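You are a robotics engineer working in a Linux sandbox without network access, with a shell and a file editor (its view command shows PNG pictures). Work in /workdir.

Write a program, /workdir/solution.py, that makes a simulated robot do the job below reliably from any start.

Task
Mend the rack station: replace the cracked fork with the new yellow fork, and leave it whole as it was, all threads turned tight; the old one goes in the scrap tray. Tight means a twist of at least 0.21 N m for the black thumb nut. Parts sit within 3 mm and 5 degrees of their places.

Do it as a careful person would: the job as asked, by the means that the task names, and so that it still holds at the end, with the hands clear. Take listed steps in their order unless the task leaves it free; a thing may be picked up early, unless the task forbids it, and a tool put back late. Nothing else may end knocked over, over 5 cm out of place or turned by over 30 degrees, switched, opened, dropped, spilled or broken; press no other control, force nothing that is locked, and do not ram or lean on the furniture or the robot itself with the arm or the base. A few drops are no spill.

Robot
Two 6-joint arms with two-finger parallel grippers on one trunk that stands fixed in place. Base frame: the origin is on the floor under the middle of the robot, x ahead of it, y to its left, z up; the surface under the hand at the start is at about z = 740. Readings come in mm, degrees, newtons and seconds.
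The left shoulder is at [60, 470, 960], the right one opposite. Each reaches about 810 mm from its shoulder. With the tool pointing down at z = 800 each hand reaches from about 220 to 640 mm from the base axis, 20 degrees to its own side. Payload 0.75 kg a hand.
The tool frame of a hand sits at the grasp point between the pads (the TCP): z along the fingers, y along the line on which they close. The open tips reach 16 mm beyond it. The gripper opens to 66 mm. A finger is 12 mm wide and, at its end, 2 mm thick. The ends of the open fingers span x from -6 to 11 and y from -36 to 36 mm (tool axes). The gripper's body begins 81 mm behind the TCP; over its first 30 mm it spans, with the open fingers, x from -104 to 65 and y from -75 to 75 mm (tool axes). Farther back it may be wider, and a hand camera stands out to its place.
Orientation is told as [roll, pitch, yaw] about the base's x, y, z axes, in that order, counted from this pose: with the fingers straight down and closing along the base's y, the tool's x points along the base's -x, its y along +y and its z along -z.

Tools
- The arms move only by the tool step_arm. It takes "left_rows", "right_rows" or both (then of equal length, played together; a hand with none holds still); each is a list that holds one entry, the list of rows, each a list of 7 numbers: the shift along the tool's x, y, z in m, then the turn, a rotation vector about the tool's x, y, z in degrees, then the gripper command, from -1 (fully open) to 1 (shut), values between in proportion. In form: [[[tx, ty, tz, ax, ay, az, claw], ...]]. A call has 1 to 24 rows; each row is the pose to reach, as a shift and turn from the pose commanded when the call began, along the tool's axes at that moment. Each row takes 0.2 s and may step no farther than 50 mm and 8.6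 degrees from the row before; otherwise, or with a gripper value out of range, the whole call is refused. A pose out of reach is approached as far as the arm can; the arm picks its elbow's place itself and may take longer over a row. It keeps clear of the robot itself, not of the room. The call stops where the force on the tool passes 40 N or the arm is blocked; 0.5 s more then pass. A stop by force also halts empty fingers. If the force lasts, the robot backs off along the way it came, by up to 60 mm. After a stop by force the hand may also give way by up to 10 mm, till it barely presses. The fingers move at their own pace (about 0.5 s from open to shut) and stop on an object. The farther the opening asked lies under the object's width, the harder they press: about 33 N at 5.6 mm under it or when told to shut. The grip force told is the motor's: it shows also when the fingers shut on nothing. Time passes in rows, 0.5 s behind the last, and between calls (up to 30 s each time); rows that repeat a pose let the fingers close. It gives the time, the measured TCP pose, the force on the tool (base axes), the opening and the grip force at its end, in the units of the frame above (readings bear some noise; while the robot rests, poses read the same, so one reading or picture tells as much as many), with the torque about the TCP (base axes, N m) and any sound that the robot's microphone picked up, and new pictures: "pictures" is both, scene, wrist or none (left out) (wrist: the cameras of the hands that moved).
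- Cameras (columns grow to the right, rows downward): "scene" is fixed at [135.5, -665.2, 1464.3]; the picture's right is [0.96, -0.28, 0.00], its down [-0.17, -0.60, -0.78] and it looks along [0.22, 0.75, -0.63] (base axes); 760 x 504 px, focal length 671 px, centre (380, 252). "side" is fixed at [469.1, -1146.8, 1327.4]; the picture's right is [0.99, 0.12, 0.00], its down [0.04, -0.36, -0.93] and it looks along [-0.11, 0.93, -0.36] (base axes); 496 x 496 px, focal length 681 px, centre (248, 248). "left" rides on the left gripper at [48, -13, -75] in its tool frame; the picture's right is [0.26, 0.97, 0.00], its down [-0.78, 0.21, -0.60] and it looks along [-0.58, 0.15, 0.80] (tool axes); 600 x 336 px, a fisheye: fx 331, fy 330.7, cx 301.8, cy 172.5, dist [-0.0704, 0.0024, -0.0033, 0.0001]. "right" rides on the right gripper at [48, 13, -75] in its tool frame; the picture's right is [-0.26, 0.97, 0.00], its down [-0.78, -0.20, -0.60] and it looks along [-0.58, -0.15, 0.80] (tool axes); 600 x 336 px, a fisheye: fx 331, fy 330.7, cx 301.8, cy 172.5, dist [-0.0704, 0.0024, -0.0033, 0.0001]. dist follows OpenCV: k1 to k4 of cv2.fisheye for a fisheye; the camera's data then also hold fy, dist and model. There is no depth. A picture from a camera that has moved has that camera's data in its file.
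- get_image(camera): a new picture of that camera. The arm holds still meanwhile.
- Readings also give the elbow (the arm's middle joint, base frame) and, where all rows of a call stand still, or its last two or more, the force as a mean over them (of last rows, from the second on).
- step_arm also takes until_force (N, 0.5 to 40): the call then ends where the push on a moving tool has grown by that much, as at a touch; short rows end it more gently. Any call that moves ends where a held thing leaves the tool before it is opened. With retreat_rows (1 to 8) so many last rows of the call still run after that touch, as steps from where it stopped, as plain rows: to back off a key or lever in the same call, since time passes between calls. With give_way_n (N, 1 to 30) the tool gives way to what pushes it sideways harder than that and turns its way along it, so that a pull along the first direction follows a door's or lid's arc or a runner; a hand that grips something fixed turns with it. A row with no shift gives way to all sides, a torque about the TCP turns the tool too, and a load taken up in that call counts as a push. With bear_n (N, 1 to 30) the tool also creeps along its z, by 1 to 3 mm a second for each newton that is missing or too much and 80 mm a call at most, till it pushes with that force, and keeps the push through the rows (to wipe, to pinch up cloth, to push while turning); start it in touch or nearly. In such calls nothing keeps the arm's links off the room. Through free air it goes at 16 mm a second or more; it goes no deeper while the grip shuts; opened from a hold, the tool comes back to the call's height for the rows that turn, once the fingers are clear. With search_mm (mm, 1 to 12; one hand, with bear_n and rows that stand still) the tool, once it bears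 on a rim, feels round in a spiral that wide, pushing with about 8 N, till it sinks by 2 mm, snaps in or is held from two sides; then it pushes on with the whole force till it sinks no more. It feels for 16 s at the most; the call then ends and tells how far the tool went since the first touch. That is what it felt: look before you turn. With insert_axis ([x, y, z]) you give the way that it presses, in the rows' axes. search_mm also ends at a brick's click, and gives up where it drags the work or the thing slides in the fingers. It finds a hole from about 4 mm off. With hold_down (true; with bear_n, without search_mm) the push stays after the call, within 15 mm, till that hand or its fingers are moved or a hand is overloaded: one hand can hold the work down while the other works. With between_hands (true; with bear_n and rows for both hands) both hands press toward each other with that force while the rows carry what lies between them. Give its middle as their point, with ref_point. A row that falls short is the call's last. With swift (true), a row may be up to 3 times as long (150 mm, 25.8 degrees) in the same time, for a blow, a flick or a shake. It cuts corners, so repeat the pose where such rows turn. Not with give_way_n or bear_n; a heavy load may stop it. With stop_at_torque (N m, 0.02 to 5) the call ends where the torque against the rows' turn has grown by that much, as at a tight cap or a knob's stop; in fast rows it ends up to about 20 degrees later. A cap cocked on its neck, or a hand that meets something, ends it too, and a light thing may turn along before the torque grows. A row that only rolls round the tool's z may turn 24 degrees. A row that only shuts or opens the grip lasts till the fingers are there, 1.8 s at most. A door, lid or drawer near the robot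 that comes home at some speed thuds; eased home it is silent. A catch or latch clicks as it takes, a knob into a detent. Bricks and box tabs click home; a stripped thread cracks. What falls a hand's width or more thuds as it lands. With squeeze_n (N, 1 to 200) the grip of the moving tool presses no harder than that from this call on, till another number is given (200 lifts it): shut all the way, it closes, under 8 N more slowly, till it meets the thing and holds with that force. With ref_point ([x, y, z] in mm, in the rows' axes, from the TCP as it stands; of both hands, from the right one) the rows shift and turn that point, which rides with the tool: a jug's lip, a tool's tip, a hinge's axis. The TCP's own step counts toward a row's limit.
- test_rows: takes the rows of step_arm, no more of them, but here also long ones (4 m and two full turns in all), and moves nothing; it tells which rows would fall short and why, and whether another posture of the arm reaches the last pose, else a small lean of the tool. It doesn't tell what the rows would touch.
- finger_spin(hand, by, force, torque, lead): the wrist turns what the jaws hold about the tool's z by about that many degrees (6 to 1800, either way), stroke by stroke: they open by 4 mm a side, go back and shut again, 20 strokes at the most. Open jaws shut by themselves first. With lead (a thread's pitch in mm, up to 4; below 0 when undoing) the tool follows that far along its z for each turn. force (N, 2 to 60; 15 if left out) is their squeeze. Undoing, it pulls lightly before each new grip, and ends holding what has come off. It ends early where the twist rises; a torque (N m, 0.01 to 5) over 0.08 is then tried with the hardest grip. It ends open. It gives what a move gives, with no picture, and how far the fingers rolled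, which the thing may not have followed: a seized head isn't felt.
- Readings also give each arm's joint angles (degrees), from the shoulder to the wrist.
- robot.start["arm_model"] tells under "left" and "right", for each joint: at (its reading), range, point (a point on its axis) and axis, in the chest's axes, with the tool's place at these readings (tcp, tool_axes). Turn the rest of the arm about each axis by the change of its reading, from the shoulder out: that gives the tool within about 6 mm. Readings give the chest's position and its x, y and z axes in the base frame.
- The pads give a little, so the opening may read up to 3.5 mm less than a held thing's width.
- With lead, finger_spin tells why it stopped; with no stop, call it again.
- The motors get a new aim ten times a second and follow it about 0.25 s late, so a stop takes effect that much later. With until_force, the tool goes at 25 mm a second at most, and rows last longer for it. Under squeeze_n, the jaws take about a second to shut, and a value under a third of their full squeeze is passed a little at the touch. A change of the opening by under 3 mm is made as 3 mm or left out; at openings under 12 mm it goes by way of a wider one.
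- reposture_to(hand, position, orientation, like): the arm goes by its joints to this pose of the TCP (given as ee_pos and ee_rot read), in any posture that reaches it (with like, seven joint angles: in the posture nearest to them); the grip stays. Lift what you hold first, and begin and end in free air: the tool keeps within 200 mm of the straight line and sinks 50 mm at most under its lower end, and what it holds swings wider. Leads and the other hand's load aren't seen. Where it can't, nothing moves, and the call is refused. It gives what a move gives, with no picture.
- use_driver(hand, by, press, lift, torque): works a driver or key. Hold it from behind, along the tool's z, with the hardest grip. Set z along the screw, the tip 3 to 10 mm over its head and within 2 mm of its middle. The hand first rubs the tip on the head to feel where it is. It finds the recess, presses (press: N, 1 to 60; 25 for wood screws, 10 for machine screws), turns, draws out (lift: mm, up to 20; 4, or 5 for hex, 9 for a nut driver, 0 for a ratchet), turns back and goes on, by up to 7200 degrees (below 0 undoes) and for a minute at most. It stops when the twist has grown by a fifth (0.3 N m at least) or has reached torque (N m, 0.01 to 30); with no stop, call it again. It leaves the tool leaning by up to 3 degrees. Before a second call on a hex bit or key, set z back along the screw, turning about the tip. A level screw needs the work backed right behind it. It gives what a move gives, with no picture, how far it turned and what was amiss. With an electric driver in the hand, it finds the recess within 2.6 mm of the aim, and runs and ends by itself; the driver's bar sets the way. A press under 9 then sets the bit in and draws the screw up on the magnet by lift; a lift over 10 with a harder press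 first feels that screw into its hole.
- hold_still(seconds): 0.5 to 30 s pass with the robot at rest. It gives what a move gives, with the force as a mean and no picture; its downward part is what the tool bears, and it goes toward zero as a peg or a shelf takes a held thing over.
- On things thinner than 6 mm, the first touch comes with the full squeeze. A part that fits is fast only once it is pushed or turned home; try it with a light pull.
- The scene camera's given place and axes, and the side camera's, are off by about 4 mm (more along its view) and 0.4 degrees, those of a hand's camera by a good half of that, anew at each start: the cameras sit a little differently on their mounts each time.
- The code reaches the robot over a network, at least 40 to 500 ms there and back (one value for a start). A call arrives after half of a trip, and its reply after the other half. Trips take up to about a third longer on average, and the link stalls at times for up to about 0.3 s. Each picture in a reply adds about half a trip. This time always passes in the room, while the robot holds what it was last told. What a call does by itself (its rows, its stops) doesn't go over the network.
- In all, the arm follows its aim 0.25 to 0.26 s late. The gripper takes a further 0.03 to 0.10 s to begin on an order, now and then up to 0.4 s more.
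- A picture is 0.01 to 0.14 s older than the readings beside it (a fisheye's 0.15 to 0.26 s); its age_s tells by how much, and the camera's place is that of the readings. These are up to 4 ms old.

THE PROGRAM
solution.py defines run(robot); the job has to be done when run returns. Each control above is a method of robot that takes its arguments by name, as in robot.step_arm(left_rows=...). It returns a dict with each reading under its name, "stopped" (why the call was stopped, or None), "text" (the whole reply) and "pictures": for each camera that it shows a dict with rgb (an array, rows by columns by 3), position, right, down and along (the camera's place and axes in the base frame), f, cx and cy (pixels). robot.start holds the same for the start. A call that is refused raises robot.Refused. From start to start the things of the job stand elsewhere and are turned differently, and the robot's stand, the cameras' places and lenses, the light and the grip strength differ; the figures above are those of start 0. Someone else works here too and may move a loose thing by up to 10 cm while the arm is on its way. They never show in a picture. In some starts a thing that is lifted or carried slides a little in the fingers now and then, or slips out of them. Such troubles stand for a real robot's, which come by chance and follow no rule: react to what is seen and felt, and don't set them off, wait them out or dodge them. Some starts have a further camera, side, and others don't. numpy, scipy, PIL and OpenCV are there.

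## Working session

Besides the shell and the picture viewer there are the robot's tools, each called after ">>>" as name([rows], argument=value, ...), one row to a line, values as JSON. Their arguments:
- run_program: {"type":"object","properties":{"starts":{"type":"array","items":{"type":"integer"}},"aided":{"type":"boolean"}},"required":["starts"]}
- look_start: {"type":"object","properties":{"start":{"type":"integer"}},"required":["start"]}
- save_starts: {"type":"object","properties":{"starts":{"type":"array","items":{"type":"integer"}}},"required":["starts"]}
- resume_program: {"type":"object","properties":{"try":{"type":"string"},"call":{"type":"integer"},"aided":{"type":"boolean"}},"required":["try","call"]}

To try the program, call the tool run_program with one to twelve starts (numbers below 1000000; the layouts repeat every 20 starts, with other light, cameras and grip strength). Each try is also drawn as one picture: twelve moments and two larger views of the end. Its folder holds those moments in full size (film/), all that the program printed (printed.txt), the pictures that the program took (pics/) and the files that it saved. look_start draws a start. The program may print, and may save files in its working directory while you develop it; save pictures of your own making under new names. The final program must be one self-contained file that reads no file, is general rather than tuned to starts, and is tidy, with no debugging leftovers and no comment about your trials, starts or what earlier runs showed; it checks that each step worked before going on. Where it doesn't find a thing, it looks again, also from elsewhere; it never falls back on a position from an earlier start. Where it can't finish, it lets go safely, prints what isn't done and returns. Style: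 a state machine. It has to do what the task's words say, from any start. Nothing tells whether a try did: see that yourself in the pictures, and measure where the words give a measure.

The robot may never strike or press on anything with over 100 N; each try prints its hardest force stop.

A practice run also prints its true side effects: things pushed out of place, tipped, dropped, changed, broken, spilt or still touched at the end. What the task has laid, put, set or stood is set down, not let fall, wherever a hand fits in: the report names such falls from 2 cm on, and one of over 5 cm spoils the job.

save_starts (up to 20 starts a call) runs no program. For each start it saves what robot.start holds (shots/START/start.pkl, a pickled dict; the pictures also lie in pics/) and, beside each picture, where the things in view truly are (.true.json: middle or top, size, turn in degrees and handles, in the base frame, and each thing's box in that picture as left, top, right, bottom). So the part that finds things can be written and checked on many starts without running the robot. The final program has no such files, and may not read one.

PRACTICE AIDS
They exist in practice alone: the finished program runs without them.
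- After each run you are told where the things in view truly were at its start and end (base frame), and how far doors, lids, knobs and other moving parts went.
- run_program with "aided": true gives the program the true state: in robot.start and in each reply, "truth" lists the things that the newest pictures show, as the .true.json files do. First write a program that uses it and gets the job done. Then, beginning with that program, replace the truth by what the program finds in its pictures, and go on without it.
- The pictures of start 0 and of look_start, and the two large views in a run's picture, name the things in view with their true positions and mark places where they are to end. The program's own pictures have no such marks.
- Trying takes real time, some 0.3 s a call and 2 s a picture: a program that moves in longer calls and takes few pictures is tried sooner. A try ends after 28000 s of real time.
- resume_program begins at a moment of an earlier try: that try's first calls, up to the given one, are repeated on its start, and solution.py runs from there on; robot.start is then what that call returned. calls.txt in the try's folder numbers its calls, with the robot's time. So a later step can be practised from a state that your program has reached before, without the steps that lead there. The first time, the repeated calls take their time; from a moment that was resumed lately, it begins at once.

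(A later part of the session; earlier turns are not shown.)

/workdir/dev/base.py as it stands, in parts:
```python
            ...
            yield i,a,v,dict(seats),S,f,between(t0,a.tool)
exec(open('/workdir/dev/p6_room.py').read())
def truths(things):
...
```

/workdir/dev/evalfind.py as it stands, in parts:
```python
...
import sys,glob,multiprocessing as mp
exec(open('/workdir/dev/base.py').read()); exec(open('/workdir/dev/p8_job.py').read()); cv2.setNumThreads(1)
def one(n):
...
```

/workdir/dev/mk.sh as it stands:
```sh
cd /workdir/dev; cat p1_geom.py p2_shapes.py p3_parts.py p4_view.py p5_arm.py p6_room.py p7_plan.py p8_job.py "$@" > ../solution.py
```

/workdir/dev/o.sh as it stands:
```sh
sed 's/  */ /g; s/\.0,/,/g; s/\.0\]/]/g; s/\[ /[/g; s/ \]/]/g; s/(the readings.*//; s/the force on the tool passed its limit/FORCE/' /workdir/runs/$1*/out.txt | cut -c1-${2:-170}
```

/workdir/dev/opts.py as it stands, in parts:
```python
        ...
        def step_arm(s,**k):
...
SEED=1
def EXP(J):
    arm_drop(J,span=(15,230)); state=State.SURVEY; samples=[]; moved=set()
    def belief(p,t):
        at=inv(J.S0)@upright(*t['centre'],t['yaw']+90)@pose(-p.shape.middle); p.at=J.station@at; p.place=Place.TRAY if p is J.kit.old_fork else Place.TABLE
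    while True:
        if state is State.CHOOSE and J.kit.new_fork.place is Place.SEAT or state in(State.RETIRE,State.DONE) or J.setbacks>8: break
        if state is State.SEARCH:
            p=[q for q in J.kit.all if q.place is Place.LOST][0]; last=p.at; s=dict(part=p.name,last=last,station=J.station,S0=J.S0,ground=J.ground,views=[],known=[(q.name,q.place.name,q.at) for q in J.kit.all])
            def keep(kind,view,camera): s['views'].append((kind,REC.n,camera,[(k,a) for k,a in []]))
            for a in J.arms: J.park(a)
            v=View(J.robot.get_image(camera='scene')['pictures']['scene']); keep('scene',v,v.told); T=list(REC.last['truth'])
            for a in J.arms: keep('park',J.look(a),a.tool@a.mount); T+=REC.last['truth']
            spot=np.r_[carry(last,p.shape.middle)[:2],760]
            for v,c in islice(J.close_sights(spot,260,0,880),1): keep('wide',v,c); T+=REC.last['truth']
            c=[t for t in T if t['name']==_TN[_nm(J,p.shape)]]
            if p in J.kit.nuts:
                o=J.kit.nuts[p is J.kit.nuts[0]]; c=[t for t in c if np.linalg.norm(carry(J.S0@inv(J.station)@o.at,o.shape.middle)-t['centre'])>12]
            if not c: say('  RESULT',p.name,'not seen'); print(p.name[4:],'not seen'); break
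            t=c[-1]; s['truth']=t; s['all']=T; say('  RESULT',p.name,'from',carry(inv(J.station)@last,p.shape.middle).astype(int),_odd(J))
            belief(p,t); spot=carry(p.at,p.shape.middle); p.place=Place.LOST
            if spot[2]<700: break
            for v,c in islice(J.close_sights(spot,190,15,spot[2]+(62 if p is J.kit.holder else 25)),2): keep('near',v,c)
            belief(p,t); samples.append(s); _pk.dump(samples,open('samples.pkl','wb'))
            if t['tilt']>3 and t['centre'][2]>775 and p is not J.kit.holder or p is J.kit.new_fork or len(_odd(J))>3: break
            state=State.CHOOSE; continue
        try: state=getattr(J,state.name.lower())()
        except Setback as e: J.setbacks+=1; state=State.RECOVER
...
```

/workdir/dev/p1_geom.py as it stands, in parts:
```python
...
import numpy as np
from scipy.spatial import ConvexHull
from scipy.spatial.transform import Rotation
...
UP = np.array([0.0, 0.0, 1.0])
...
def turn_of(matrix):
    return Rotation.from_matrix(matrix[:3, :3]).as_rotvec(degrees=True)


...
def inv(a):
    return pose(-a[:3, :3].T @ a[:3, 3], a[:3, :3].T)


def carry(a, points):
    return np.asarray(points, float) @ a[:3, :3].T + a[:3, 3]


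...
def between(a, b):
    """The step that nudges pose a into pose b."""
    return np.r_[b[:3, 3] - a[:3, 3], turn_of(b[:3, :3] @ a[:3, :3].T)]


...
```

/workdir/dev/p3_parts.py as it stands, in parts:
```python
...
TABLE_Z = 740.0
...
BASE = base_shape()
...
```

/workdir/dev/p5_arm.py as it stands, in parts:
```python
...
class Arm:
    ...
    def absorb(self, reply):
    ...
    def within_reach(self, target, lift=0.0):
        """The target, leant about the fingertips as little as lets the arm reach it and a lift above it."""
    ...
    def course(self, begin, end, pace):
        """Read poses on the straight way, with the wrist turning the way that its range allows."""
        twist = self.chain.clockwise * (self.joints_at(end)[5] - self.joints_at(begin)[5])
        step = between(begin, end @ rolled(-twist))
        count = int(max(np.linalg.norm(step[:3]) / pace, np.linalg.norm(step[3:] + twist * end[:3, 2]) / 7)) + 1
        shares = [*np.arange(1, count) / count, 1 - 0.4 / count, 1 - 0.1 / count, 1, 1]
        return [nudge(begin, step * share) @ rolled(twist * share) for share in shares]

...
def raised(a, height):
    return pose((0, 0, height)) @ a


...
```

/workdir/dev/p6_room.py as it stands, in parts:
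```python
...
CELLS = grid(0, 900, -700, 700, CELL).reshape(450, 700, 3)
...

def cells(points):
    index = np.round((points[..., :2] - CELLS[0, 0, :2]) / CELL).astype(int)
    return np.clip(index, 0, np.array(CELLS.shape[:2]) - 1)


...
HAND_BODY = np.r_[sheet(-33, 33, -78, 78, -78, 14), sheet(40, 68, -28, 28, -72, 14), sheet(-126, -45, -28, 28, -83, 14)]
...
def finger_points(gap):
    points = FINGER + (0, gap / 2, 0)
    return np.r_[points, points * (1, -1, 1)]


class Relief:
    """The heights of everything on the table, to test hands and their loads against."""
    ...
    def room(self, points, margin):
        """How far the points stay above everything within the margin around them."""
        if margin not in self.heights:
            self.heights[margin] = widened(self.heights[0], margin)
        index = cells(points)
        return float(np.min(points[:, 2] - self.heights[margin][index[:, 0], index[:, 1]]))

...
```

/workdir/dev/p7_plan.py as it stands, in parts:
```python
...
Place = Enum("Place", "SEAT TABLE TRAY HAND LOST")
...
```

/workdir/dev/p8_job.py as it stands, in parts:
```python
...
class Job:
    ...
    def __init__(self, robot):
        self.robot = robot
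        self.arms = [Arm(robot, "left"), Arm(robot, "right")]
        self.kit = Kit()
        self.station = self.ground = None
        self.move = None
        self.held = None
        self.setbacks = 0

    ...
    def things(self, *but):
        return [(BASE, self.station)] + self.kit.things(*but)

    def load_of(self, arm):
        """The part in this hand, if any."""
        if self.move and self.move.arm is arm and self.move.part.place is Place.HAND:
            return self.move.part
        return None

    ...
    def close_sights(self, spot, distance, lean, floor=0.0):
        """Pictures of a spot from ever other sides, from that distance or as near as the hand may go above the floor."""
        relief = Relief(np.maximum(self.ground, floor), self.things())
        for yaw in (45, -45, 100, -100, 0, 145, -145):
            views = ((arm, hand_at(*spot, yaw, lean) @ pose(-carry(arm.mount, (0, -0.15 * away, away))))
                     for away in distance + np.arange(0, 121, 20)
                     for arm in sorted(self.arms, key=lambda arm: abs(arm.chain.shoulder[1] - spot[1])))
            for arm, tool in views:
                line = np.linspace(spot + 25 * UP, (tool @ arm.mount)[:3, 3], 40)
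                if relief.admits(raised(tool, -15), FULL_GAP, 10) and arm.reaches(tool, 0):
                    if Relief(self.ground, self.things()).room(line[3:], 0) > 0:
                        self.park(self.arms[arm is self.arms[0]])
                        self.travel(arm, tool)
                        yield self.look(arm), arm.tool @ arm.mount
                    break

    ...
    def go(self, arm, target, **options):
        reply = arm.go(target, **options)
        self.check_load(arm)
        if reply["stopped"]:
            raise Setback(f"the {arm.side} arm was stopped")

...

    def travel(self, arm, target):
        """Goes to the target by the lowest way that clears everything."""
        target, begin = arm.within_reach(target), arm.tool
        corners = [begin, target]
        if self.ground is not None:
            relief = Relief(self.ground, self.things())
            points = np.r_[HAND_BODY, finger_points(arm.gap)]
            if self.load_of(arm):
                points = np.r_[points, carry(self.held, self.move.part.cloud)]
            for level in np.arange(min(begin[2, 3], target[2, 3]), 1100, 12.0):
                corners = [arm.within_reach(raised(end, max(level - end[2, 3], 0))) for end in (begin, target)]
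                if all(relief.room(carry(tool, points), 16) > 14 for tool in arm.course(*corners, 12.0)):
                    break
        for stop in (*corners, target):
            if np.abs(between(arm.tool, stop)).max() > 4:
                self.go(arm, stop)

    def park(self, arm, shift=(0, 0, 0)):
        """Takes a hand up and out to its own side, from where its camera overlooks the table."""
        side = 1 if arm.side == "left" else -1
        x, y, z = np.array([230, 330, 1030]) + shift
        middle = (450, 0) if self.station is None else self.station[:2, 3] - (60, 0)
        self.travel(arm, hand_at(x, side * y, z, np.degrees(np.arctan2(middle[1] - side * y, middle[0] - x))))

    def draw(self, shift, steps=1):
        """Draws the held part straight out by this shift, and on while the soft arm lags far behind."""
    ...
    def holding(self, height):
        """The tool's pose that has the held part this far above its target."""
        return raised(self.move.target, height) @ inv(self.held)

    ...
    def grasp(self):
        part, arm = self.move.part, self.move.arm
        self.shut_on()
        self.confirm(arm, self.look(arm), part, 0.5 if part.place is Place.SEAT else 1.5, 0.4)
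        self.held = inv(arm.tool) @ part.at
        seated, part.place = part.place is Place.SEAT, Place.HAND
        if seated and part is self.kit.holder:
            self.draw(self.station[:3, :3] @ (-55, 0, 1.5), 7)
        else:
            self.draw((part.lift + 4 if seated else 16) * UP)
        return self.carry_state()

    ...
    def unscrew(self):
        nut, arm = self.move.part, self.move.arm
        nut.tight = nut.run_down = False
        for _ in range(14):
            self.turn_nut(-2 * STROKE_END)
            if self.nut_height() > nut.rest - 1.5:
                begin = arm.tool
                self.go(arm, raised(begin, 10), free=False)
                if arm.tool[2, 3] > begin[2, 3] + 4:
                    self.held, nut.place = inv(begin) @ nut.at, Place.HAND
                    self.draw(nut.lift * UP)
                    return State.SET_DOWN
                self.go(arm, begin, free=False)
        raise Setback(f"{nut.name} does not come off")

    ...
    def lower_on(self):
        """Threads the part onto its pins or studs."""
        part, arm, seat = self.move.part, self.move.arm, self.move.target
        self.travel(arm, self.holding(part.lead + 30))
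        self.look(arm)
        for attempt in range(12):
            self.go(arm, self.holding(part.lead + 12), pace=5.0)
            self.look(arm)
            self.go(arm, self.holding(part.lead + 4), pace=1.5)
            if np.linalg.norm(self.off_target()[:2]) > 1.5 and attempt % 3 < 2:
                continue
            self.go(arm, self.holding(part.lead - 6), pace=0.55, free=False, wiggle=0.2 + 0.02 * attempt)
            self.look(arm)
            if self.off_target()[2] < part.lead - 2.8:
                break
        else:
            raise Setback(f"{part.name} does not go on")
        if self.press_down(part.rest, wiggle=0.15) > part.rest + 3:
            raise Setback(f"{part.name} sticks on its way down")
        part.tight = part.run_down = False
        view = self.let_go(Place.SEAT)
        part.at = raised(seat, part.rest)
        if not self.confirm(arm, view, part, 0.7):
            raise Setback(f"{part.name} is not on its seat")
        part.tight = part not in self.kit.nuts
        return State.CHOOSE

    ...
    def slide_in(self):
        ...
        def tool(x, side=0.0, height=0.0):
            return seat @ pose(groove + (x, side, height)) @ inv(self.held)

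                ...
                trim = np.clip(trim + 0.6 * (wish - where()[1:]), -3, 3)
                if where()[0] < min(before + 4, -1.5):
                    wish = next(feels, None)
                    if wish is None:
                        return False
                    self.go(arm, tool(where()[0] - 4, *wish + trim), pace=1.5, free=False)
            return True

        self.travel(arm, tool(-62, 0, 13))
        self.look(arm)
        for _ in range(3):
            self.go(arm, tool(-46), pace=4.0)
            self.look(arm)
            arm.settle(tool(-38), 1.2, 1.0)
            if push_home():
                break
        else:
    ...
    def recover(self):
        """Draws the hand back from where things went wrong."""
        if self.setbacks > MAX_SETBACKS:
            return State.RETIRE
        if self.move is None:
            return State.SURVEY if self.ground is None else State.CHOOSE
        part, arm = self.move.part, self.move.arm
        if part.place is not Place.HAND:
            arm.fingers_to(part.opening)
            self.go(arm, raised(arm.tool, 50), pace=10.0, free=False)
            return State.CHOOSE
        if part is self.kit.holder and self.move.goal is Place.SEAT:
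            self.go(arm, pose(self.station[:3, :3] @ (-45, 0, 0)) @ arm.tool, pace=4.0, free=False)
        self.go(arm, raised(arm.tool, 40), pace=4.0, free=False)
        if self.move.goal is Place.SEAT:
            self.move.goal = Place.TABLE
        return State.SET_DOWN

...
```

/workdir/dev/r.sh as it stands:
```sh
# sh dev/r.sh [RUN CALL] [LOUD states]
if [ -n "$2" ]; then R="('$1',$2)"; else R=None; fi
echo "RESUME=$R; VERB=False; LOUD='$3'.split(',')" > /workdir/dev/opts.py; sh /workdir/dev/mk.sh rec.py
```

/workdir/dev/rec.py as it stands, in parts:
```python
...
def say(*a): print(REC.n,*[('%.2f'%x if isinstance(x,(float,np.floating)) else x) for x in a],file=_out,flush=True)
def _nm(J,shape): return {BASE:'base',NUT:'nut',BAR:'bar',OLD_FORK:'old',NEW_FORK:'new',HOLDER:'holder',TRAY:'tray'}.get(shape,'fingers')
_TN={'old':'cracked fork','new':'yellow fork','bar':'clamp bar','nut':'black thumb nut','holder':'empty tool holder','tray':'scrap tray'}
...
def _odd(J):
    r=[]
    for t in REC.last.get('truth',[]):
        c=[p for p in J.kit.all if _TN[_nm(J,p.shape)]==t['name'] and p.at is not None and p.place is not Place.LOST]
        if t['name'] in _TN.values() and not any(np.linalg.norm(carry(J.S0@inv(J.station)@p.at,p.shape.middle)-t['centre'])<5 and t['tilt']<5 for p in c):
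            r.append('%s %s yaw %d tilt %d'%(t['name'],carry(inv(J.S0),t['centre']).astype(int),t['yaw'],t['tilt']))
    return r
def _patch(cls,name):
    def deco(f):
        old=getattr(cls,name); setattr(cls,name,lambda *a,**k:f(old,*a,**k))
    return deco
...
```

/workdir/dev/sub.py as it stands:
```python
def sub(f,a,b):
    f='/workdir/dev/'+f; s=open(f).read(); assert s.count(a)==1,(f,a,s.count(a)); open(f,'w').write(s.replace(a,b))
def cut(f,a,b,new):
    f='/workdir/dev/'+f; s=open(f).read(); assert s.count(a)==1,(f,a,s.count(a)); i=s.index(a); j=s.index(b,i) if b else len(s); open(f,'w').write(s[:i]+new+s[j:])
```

>>> run_program(starts=[40,41], aided=true)

```text
start 40: the program ran to its end; ended at 220 s after 108 calls; force stops 0; side effects: fork nut on the floor; picture: runs/037_start40/film.png
truly, at the start (base frame, mm): yellow fork middle [335.0, 98.0, 747.0], turned 46.0 degrees; clamp bar middle [455.0, -10.0, 830.0], turned -90.0 degrees; empty tool holder middle [395.0, -10.0, 831.0], turned -90.0 degrees; black thumb nut middle [455.0, 38.0, 845.0], turned -90.0 degrees; black thumb nut middle [455.0, -58.0, 845.0], turned -90.0 degrees; cracked fork middle [425.0, -10.0, 817.0], turned -90.0 degrees; fork scrap top [440.0, -210.0, 744.0], turned -90.0 degrees; rack station leaflet middle [637.0, -10.0, 873.0], turned -90.0 degrees; scrap tray middle [440.0, -210.0, 752.0], turned -90.0 degrees; flange disc middle [355.0, -380.0, 744.0], turned -90.0 degrees
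truly, at the end (base frame, mm): yellow fork middle [335.0, 98.0, 747.0], turned 46.0 degrees; clamp bar middle [455.0, -10.0, 830.0], turned -90.0 degrees; empty tool holder middle [484.0, 259.0, 802.0], turned -90.0 degrees; black thumb nut middle [455.0, 38.0, 845.0], turned -90.0 degrees; black thumb nut middle [-961.0, 1410.0, 15.0], turned -90.0 degrees; cracked fork middle [425.0, -10.0, 817.0], turned -90.0 degrees; fork scrap top [440.0, -210.0, 744.0], turned -90.0 degrees; scrap tray middle [440.0, -210.0, 752.0], turned -90.0 degrees; flange disc middle [355.0, -380.0, 744.0], turned -90.0 degrees; long sanding strip middle [460.0, -380.0, 763.0], turned 0.0 degrees; flange disc middle [355.0, -470.0, 744.0], turned -90.0 degrees; long sanding strip middle [460.0, -418.0, 763.0], turned 0.0 degrees; long sanding strip middle [460.0, -456.0, 763.0], turned 0.0 degrees; long strip rack middle [460.0, -475.0, 747.0], turned -90.0 degrees; long sanding strip middle [460.0, -494.0, 763.0], turned 0.0 degrees; slotted hub middle [345.0, -560.0, 758.0], turned -90.0 degrees

start 41: the program ran to its end; ended at 413 s after 174 calls; force stops 0; side effects: none; picture: runs/037_start41/film.png
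truly, at the start (base frame, mm): yellow fork middle [364.0, 124.0, 747.0], turned 131.0 degrees; clamp bar middle [455.0, -10.0, 830.0], turned -90.0 degrees; empty tool holder middle [395.0, -10.0, 831.0], turned -90.0 degrees; black thumb nut middle [455.0, 38.0, 845.0], turned -90.0 degrees; black thumb nut middle [455.0, -58.0, 845.0], turned -90.0 degrees; cracked fork middle [425.0, -10.0, 817.0], turned -90.0 degrees; fork scrap top [440.0, -210.0, 744.0], turned -90.0 degrees; scrap tray middle [440.0, -210.0, 752.0], turned -90.0 degrees; flange disc middle [355.0, -380.0, 744.0], turned -90.0 degrees; long sanding strip middle [460.0, -380.0, 763.0], turned 0.0 degrees; long sanding strip middle [460.0, -418.0, 763.0], turned 0.0 degrees; rack station leaflet middle [637.0, -10.0, 873.0], turned -90.0 degrees
truly, at the end (base frame, mm): yellow fork middle [364.0, 124.0, 747.0], turned 131.0 degrees; clamp bar middle [455.0, -10.0, 830.0], turned -90.0 degrees; empty tool holder middle [230.0, -145.0, 761.0], turned -24.0 degrees; black thumb nut middle [453.0, 83.0, 753.0], turned 61.0 degrees; black thumb nut middle [375.0, -110.0, 749.0], turned -61.0 degrees; cracked fork middle [425.0, -10.0, 817.0], turned -90.0 degrees; fork scrap top [440.0, -210.0, 744.0], turned -90.0 degrees; rack station leaflet middle [637.0, -10.0, 873.0], turned -90.0 degrees; flange disc middle [355.0, -380.0, 744.0], turned -90.0 degrees; scrap tray middle [440.0, -210.0, 752.0], turned -90.0 degrees; flange disc middle [355.0, -470.0, 744.0], turned -90.0 degrees; long sanding strip middle [460.0, -380.0, 763.0], turned 0.0 degrees; long sanding strip middle [460.0, -418.0, 763.0], turned 0.0 degrees; slotted hub middle [345.0, -560.0, 758.0], turned -90.0 degrees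; long sanding strip middle [460.0, -456.0, 763.0], turned 0.0 degrees; long sanding strip middle [460.0, -494.0, 763.0], turned 0.0 degrees
```

```bash
cd /workdir && for s in 40 41; do grep -E "DROP|RESULT|Trace|Error|!" runs/037_start$s/out.txt | cut -c1-260; echo; done
```

```text
25   DROP the tool holder at [-97  -9  41]
98   DROP the right nut at [-24 -50 141]
108   RESULT the right nut from [-146 -161   56] ['black thumb nut [-1416  1420  -725] yaw -90 tilt 90', 'scrap tray [ -15 -200   12] yaw -90 tilt 0']

31   DROP the tool holder at [-137  -17   77]
40   RESULT the tool holder from [-203 -272  140] ['yellow fork [-91 134   7] yaw 131 tilt 0', 'empty tool holder [-225 -135   21] yaw -24 tilt 90', 'scrap tray [ -15 -200   12] yaw -90 tilt 0']
96   DROP the right nut at [-37 -42 139]
158   DROP the left nut at [ -7  75 138]
169   RESULT the left nut from [ 21 132 110] ['yellow fork [-91 134   7] yaw 131 tilt 0', 'empty tool holder [-225 -135   21] yaw -24 tilt 90', 'black thumb nut [-2 93 13] yaw 61 tilt 163', 'scrap tray [ -15 -200   12] yaw -90 tilt 0']
```

```bash
cd /workdir && sh dev/o.sh 037_start41 200 | tail -42; sh dev/o.sh 037_start40 200 | head -16
```

```text
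9 == the tool holder right grip [1] ~0 578 SEAT -> TABLE [-207.7 -275.8] t=19
30 held 0.67 221 [-6.9 -0.8 -0.4 0.6 -6.7 0.3] true-belief [1 -1 0] yaw -2 tilt 7/7
31 DROP the tool holder at [-137 -17 77]
32 SETBACK Setback('the tool holder has left the hand')
32 RECOVER
40 RESULT the tool holder from [-203 -272 140] ['yellow fork [-91 134 7] yaw 131 tilt 0', 'empty tool holder [-225 -135 21] yaw -24 tilt 90', 'scrap tray [-15 -200 12] yaw -90 tilt 0']
46 == the right nut right grip [] ~0 590 SEAT -> TABLE [-79.7 -101.5] t=117
96 DROP the right nut at [-37 -42 139]
107 == the left nut left grip [] ~1 606 SEAT -> TABLE [21.1 134.2] t=256
158 DROP the left nut at [-7 75 138]
159 SETBACK Setback('the left nut has left the hand')
159 RECOVER
169 RESULT the left nut from [21 132 110] ['yellow fork [-91 134 7] yaw 131 tilt 0', 'empty tool holder [-225 -135 21] yaw -24 tilt 90', 'black thumb nut [-2 93 13] yaw 61 tilt 163', 'scrap tray [-15 
174 END t=411 setbacks 2
9 == the tool holder left grip [3] ~20 525 SEAT -> TABLE [28.8 270.1] t=14
25 DROP the tool holder at [-97 -9 41]
30 held 0.63 301 [-2.7 2.1 2.9 -1.9 -1.2 0.7] true-belief [0 1 0] yaw -0 tilt 2/2
42 == the right nut right grip [] ~0 587 SEAT -> TABLE [-149.3 -165.7] t=81
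98 DROP the right nut at [-24 -50 141]
99 SETBACK Setback('the right nut has left the hand')
99 RECOVER
108 RESULT the right nut from [-146 -161 56] ['black thumb nut [-1416 1420 -725] yaw -90 tilt 90', 'scrap tray [-15 -200 12] yaw -90 tilt 0']
108 END t=219 setbacks 1
```

```bash
cd /workdir && cat > dev/t.py <<'E'
exec(open('/workdir/dev/sub.py').read())
cut('p8_job.py','    def travel(self, arm, target):','    def park(self','''    def travel(self, arm, target):
        """Goes to the target over everything in the way. A load is carried slowly, and no higher than it has to be."""
        load, target = self.load_of(arm), arm.within_reach(target)
        line = [arm.tool, *arm.course(arm.tool, target, 12.0)[:-4], target]
        heights = np.array([tool[2, 3] for tool in line])
        levels = np.full(len(line), heights.min()) if load else heights
        relief = Relief(self.ground, self.things())
        points = np.r_[HAND_BODY, finger_points(arm.gap), carry(self.held, load.cloud) if load else np.zeros((0, 3))]
        for _ in range(2):
            tools = [arm.within_reach(raised(tool, rise)) for tool, rise in zip(line, levels - heights)]
            needed = [tool[2, 3] + 14 - relief.room(carry(tool, points), 16) for tool in tools]
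            levels = np.maximum(levels, 4 * np.ceil(maximum_filter1d(needed, 3) / 4))
        levels = np.minimum(np.maximum.accumulate(levels), np.maximum.accumulate(levels[::-1])[::-1])
        bends = np.flatnonzero(np.r_[True, np.abs(np.diff(levels, 2)) > 0.5, True])
        for stop in [raised(line[k], levels[k] - heights[k]) for k in bends] + [target]:
            if np.abs(between(arm.tool, arm.within_reach(stop))).max() > 4:
                self.go(arm, stop, pace=12.0 if load else 30.0)

''')
sub('p1_geom.py','from scipy.spatial import ConvexHull','from scipy.ndimage import maximum_filter1d\nfrom scipy.spatial import ConvexHull')
sub('p8_job.py','''        self.station = self.ground = None
''','''        self.station = None
        self.ground = UNSEEN_GROUND
''')
sub('p8_job.py','''        return [(BASE, self.station)] + self.kit.things(*but)
''','''        return [] if self.station is None else [(BASE, self.station)] + self.kit.things(*but)
''')
sub('p8_job.py','State.SURVEY if self.ground is None else','State.SURVEY if self.ground is UNSEEN_GROUND else')
sub('p6_room.py','''

def cells(points):''','''UNSEEN_GROUND = np.full(CELLS.shape[:2], TABLE_Z + 200, np.float32)


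def cells(points):''')
sub('p8_job.py','(-55, 0, 1.5), 7)','(-70, 0, 1.5), 8)')
sub('p8_job.py','tool(-62, 0, 13)','tool(-70, 0, 10)')
sub('p8_job.py','self.draw(nut.lift * UP)','self.draw(16 * UP)')
sub('p8_job.py','self.holding(part.lead + 30)','self.holding(part.lead + 24)')
sub('p8_job.py','Relief(np.maximum(self.ground, floor), self.things())','Relief(np.maximum(self.ground, np.float32(floor)), self.things())')
E
python dev/t.py
cat > dev/xdrop.py <<'E'
# drop hook: opens the fingers for a moment after some way travelled with a load
DROP=dict(left=None,move=None,done=0,rng=None)
def arm_drop(J,chance=1.0,span=(15,260),most=99,only=None):
    rng=np.random.default_rng(int(abs(REC.start['left_ee_pos'][0]*1000+REC.start['right_ft_force'][0]*10))+SEED)
    @_patch(Arm,'send')
    def _(old,arm,aims,**k):
        m=J.move
        if not(m and m.arm is arm and m.part.place is Place.HAND and arm.claw>.9): return old(arm,aims,**k)
        if DROP['move'] is not m:
            DROP['move']=m; ok=DROP['done']<most and rng.random()<chance and (only is None or _nm(J,m.part.shape) in only)
            DROP['left']=rng.uniform(*span) if ok else None
        if DROP['left'] is None: return old(arm,aims,**k)
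        way=np.cumsum([np.linalg.norm(a[:3,3]-b[:3,3]) for a,b in zip([arm.aim]+aims,aims)]); i=int(np.searchsorted(way,DROP['left'])); DROP['left']-=way[-1]
        if i>=len(aims): return old(arm,aims,**k)
        i=min(i,17); DROP['left']=None; DROP['done']+=1; aims=aims[:i+3]; aims=aims+[aims[-1]]*(i+7-len(aims)); rows=[]
        say('  DROP',m.part.name,'at',(inv(J.station)@arm.tool@inv(arm.aim)@aims[i]@J.held)[:3,3].astype(int))
        for j,aim in enumerate(aims):
            st=inv(arm.aim)@aim; rows.append([*map(float,st[:3,3]/1000),*map(float,turn_of(st)),1-2*min(arm.gap+14,66)/66 if i<=j<i+4 else 1.0])
        r=REC.step_arm(**{arm.side+'_rows':[rows]}); arm.absorb(r)
        if not r['stopped']:
            r=REC.step_arm(**{arm.side+'_rows':[[[0,0,0,0,0,0,1.]]*2]}); arm.absorb(r); arm.read=aims[-1]
        arm.aim=arm.read
        return r
E
sh dev/r.sh "" ""; cat dev/xdrop.py dev/xdrop1.py >> dev/opts.py
```

```text
(no output)
```

>>> run_program(starts=[42,43], aided=true)

```text
start 42: the program ran to its end; ended at 515 s after 264 calls; force stops 0; side effects: fork holder is still touched; picture: runs/038_start42/film.png
truly, at the start (base frame, mm): yellow fork middle [291.0, -58.0, 747.0], turned -166.0 degrees; clamp bar middle [455.0, 40.0, 830.0], turned -90.0 degrees; empty tool holder middle [395.0, 40.0, 831.0], turned -90.0 degrees; black thumb nut middle [455.0, 88.0, 845.0], turned -90.0 degrees; black thumb nut middle [455.0, -8.0, 845.0], turned -90.0 degrees; cracked fork middle [425.0, 40.0, 817.0], turned -90.0 degrees; fork scrap top [440.0, -160.0, 744.0], turned -90.0 degrees; rack station leaflet middle [638.0, 57.0, 873.0], turned -90.0 degrees; scrap tray middle [440.0, -160.0, 752.0], turned -90.0 degrees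; flange disc middle [355.0, -330.0, 744.0], turned -90.0 degrees; long sanding strip middle [460.0, -330.0, 763.0], turned 0.0 degrees; long sanding strip middle [460.0, -368.0, 763.0], turned 0.0 degrees; flange disc middle [355.0, -420.0, 744.0], turned -90.0 degrees; long sanding strip middle [460.0, -406.0, 763.0], turned 0.0 degrees
truly, at the end (base frame, mm): yellow fork middle [241.0, -135.0, 747.0], turned -89.0 degrees; clamp bar middle [325.0, 115.0, 752.0], turned -19.0 degrees; empty tool holder middle [118.0, 24.0, 163.0], turned -4.0 degrees; black thumb nut middle [471.0, 155.0, 749.0], turned -79.0 degrees; black thumb nut middle [418.0, -56.0, 753.0], turned -136.0 degrees; cracked fork middle [321.0, -10.0, 747.0], turned -41.0 degrees; fork scrap top [440.0, -160.0, 744.0], turned -90.0 degrees; flange disc middle [355.0, -330.0, 744.0], turned -90.0 degrees; flange disc middle [355.0, -420.0, 744.0], turned -90.0 degrees; scrap tray middle [440.0, -160.0, 752.0], turned -90.0 degrees; slotted hub middle [345.0, -510.0, 758.0], turned -90.0 degrees; rack station leaflet middle [638.0, 57.0, 873.0], turned -90.0 degrees; long sanding strip middle [460.0, -330.0, 763.0], turned 0.0 degrees; long sanding strip middle [460.0, -368.0, 763.0], turned 0.0 degrees; long sanding strip middle [460.0, -406.0, 763.0], turned 0.0 degrees; long sanding strip middle [460.0, -444.0, 763.0], turned 0.0 degrees

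start 43: the program ran to its end; ended at 613 s after 302 calls; force stops 0; side effects: fork cracked was dropped, not set down; picture: runs/038_start43/film.png
truly, at the start (base frame, mm): yellow fork middle [359.0, 84.0, 747.0], turned -91.0 degrees; clamp bar middle [455.0, -60.0, 830.0], turned -90.0 degrees; empty tool holder middle [395.0, -60.0, 831.0], turned -90.0 degrees; black thumb nut middle [455.0, -12.0, 845.0], turned -90.0 degrees; black thumb nut middle [455.0, -108.0, 845.0], turned -90.0 degrees; cracked fork middle [425.0, -60.0, 817.0], turned -90.0 degrees; fork scrap top [440.0, -260.0, 744.0], turned -90.0 degrees; scrap tray middle [440.0, -260.0, 752.0], turned -90.0 degrees; flange disc middle [355.0, -430.0, 744.0], turned -90.0 degrees; rack station leaflet middle [637.0, -60.0, 873.0], turned -90.0 degrees; long sanding strip middle [460.0, -430.0, 763.0], turned 0.0 degrees; long sanding strip middle [460.0, -468.0, 763.0], turned 0.0 degrees
truly, at the end (base frame, mm): yellow fork middle [320.0, 1.0, 747.0], turned -91.0 degrees; clamp bar middle [532.0, -63.0, 746.0], turned -88.0 degrees; empty tool holder middle [280.0, -343.0, 802.0], turned -88.0 degrees; black thumb nut middle [496.0, -37.0, 753.0], turned -40.0 degrees; black thumb nut middle [403.0, -133.0, 749.0], turned -40.0 degrees; cracked fork middle [530.0, -131.0, 772.0], turned -90.0 degrees; fork scrap top [440.0, -260.0, 744.0], turned -90.0 degrees; flange disc middle [355.0, -430.0, 744.0], turned -90.0 degrees; scrap tray middle [440.0, -260.0, 752.0], turned -90.0 degrees; flange disc middle [355.0, -520.0, 744.0], turned -90.0 degrees; long sanding strip middle [460.0, -430.0, 763.0], turned 0.0 degrees; rack station leaflet middle [644.0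, -59.0, 873.0], turned -90.0 degrees; long sanding strip middle [460.0, -468.0, 763.0], turned 0.0 degrees; long sanding strip middle [460.0, -506.0, 763.0], turned 0.0 degrees; slotted hub middle [345.0, -610.0, 758.0], turned -90.0 degrees; long sanding strip middle [460.0, -544.0, 763.0], turned 0.0 degrees
```

```bash
cd /workdir && cat > dev/dr.sh <<'E'
for d in runs/$1_start*; do echo "# $d"; grep -E "DROP|RESULT|Trace|Error|!" $d/out.txt | sed -e "s/, 'scrap tray[^']*'//; s/'yellow fork [^']* 7\] yaw [-0-9]* tilt 0',\? \?//; s/black thumb //g; s/empty tool //g; s/  */ /g; s/RESULT the [a-z ]* from \[[^]]*\]/->/" | cut -c1-220; done
E
sh dev/dr.sh 038
```

```text
# runs/038_start42
36 DROP the tool holder at [-130 59 19]
46 -> ['holder [-137 45 62] yaw -82 tilt 0']
106 DROP the right nut at [ -72 -123 56]
118 -> ['nut [-37 -96 13] yaw -136 tilt 166']
179 DROP the left nut at [ 23 121 46]
190 -> ['nut [ 16 115 9] yaw -79 tilt 0', 'nut [-37 -96 13] yaw -136 tilt 166']
216 DROP the clamp bar at [-31 75 105]
227 -> ['clamp bar [-130 75 12] yaw -18 tilt 90', 'nut [-37 -96 13] yaw -136 tilt 166', 'cracked fork [-111 -17 10] yaw -82 tilt 171']
254 DROP the tool holder at [-138 92 27]
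264 -> ['clamp bar [-130 75 12] yaw -19 tilt 90', 'holder [-337 -16 -577] yaw -4 tilt 91', 'nut [-37 -96 13] yaw -136 tilt 166', 'cracked fork [-134 -50 7] yaw -41 tilt 180']
# runs/038_start43
21 DROP the tool holder at [-80 0 28]
94 DROP the right nut at [-56 -75 82]
105 -> ['nut [-52 -73 9] yaw -40 tilt 0']
177 DROP the left nut at [-13 34 126]
189 -> ['nut [ 0 48 113] yaw -4 tilt 0']
208 DROP the clamp bar at [ 5 -2 131]
217 -> ['clamp bar [ 0 0 90] yaw -90 tilt 0']
247 DROP the cracked fork at [ 4 -71 128]
258 -> ['clamp bar [77 -3 6] yaw -88 tilt 0', 'nut [41 23 13] yaw -40 tilt 41', 'cracked fork [ 75 -71 32] yaw -90 tilt 150']
285 DROP the yellow fork at [-102 58 36]
296 -> ['clamp bar [77 -3 6] yaw -88 tilt 0', 'nut [41 23 13] yaw -40 tilt 41', 'cracked fork [ 75 -71 32] yaw -90 tilt 150']
```

```bash
cd /workdir && cat dev/pics.py; cat dev/model0.py | head -40; python - <<'E'
import pickle
for r in ('038_start42','038_start43'):
    for s in pickle.load(open(f'runs/{r}/samples.pkl','rb')): print(r,s['part'],[(v[0],v[1]) for v in s['views']])
E
```

```text
import sys; exec(open('/workdir/dev/base.py').read())
L=log(sys.argv[1]); sc=float(sys.argv[3]); ims=[]
for i in sys.argv[4:]:
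    for h,p in L[int(i)][2]['pictures'].items():
        im=cv2.resize(np.ascontiguousarray(p['rgb']),None,fx=sc,fy=sc,interpolation=cv2.INTER_CUBIC); cv2.putText(im,i,(3,18),0,.6,(0,255,0),2); ims.append(im)
mont(ims,'v/m.png',int(sys.argv[2]))
import sys; sys.path.insert(0,'/workdir/dev')
exec(open('/workdir/dev/p1_geom.py').read()); exec(open('/workdir/dev/p2_shapes.py').read()); exec(open('/workdir/dev/p4_view.py').read())
import pickle
from scipy.optimize import least_squares
from mont import mont
np.set_printoptions(precision=2,suppress=True,linewidth=200)
def load(run):
    L=pickle.load(open(run+'/log.pkl','rb'))
    return L,[(h,p,e) for e in L for h,p in (e[3].get('pictures') or {}).items()]
def draw(view,items,scale=2,gamma=.8):
    im=cv2.resize((255*(view.rgb/255)**gamma).astype(np.uint8),None,fx=scale,fy=scale,interpolation=cv2.INTER_CUBIC)
    for pts,col in items:
        for u in pts: cv2.circle(im,tuple(np.round(((u+.5)*scale-.5)*16).astype(int).tolist()),12,col,-1,cv2.LINE_AA,4)
    return im
def toolpose(r,h): return pose(r[h+'_ee_pos'],Rotation.from_euler('xyz',r[h+'_ee_rot'],degrees=True).as_matrix()@DOWN)
from scipy.spatial import cKDTree
def jac(view,at,points,normals):
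    Q=carry(at,points); u=view.project(Q); arm=Q-at[:3,3]
    g=np.stack([np.sum((view.project(Q+.05*e)-u)*normals,1)/.05 for e in np.eye(3)],1)
    return np.c_[g,np.radians(1)*np.cross(arm,g)]
def allpts(group,at):
    P,T=[],[]
    for sh,pl in group:
        a,b=sh.edges_from(inv(at@pl)[:3,3]); P.append(carry(pl,a)); T.append(b@pl[:3,:3].T)
    return np.concatenate(P),np.concatenate(T)
def calibrate(par,free,items,poses,prior,build,sched,psig=3.,verbose=True):
    """items: (view, key, extra); poses[key] camera<-body ; prior[key]=(pose,cov); build(par,extra)->group"""
    keys=list(poses); par=dict(par); par0=dict(par)
    for reach,blur in sched:
        n=len(free)+6*len(keys); H=np.zeros((n,n)); g=np.zeros(n); tot=[]
        cache={}
        def B(name,extra):
            k=(name,repr(extra))
            if k not in cache:
                q=dict(par)
                if name: q[name]+=.2
                cache[k]=build(q,extra)
            return cache[k]
        for view,key,extra in items:
            at=poses[key]; G=B(None,extra); E=Edges(view,G,at)
038_start42 the tool holder [('scene', 42), ('park', 43), ('park', 44), ('wide', 46), ('near', 48), ('near', 50)]
038_start42 the right nut [('scene', 112), ('park', 113), ('park', 114), ('wide', 118), ('near', 120), ('near', 123)]
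038_start42 the left nut [('scene', 185), ('park', 186), ('park', 187), ('wide', 190), ('near', 192), ('near', 194)]
038_start42 the clamp bar [('scene', 222), ('park', 223), ('park', 224), ('wide', 227), ('near', 234), ('near', 236)]
038_start43 the right nut [('scene', 100), ('park', 101), ('park', 102), ('wide', 105), ('near', 107), ('near', 112)]
038_start43 the left nut [('scene', 183), ('park', 184), ('park', 185), ('wide', 189), ('near', 193), ('near', 197)]
038_start43 the clamp bar [('scene', 215), ('park', 216), ('park', 217), ('near', 220), ('near', 224)]
038_start43 the cracked fork [('scene', 254), ('park', 255), ('park', 256), ('wide', 258), ('near', 262), ('near', 267)]
038_start43 the yellow fork [('scene', 291), ('park', 292), ('park', 293), ('wide', 296), ('near', 300), ('near', 302)]
```

```bash
cd /workdir && python dev/pics.py 038_start42 3 0.85 118 120 123 190 192 194 227 234 236
```

```text
(no output)
```

View /workdir/v/m.png

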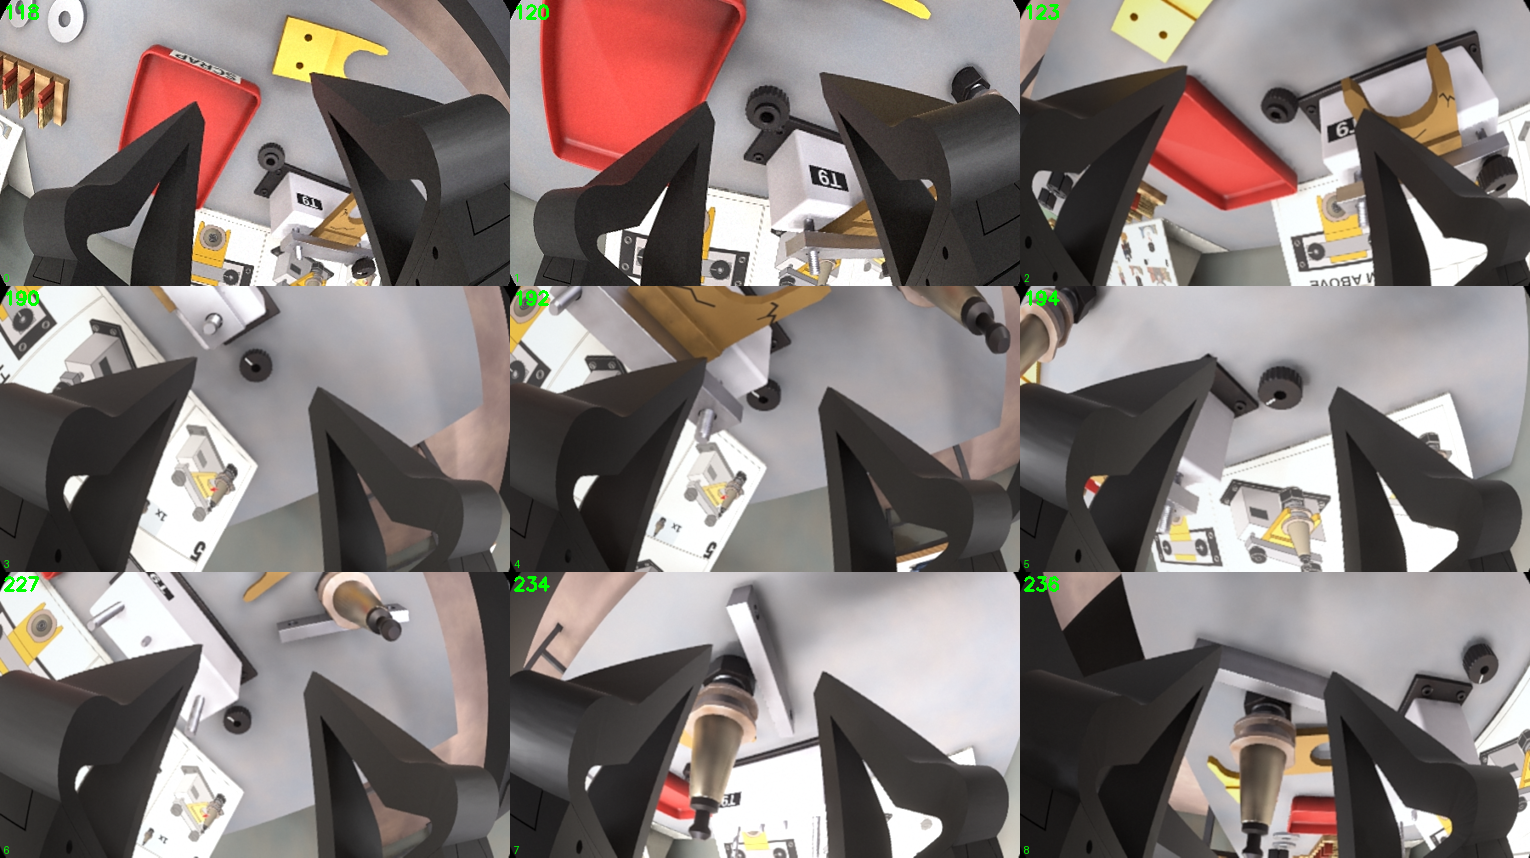

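```bash
cd /workdir && python - <<'E'
s=open('dev/xdrop1.py').read()
s=s.replace("J.close_sights(spot,190,15,","J.close_sights(spot,180,28,")
s=s.replace("            belief(p,t); spot=","""            for q in J.kit.all:
                c=[u for u in T if u['name']==_TN[_nm(J,q.shape)]]
                if q is not p and q not in J.kit.nuts and c and np.linalg.norm(carry(J.S0@inv(J.station)@q.at,q.shape.middle)-c[-1]['centre'])>15: belief(q,c[-1]); wild=True
            belief(p,t); spot=""").replace("moved=set()","wild=False").replace("or len(_odd(J))>3: break","or wild: break")
open('dev/xdrop1.py','w').write(s)
E
sh dev/r.sh "" ""; cat dev/xdrop.py dev/xdrop1.py >> dev/opts.py
```

```text
(no output)
```

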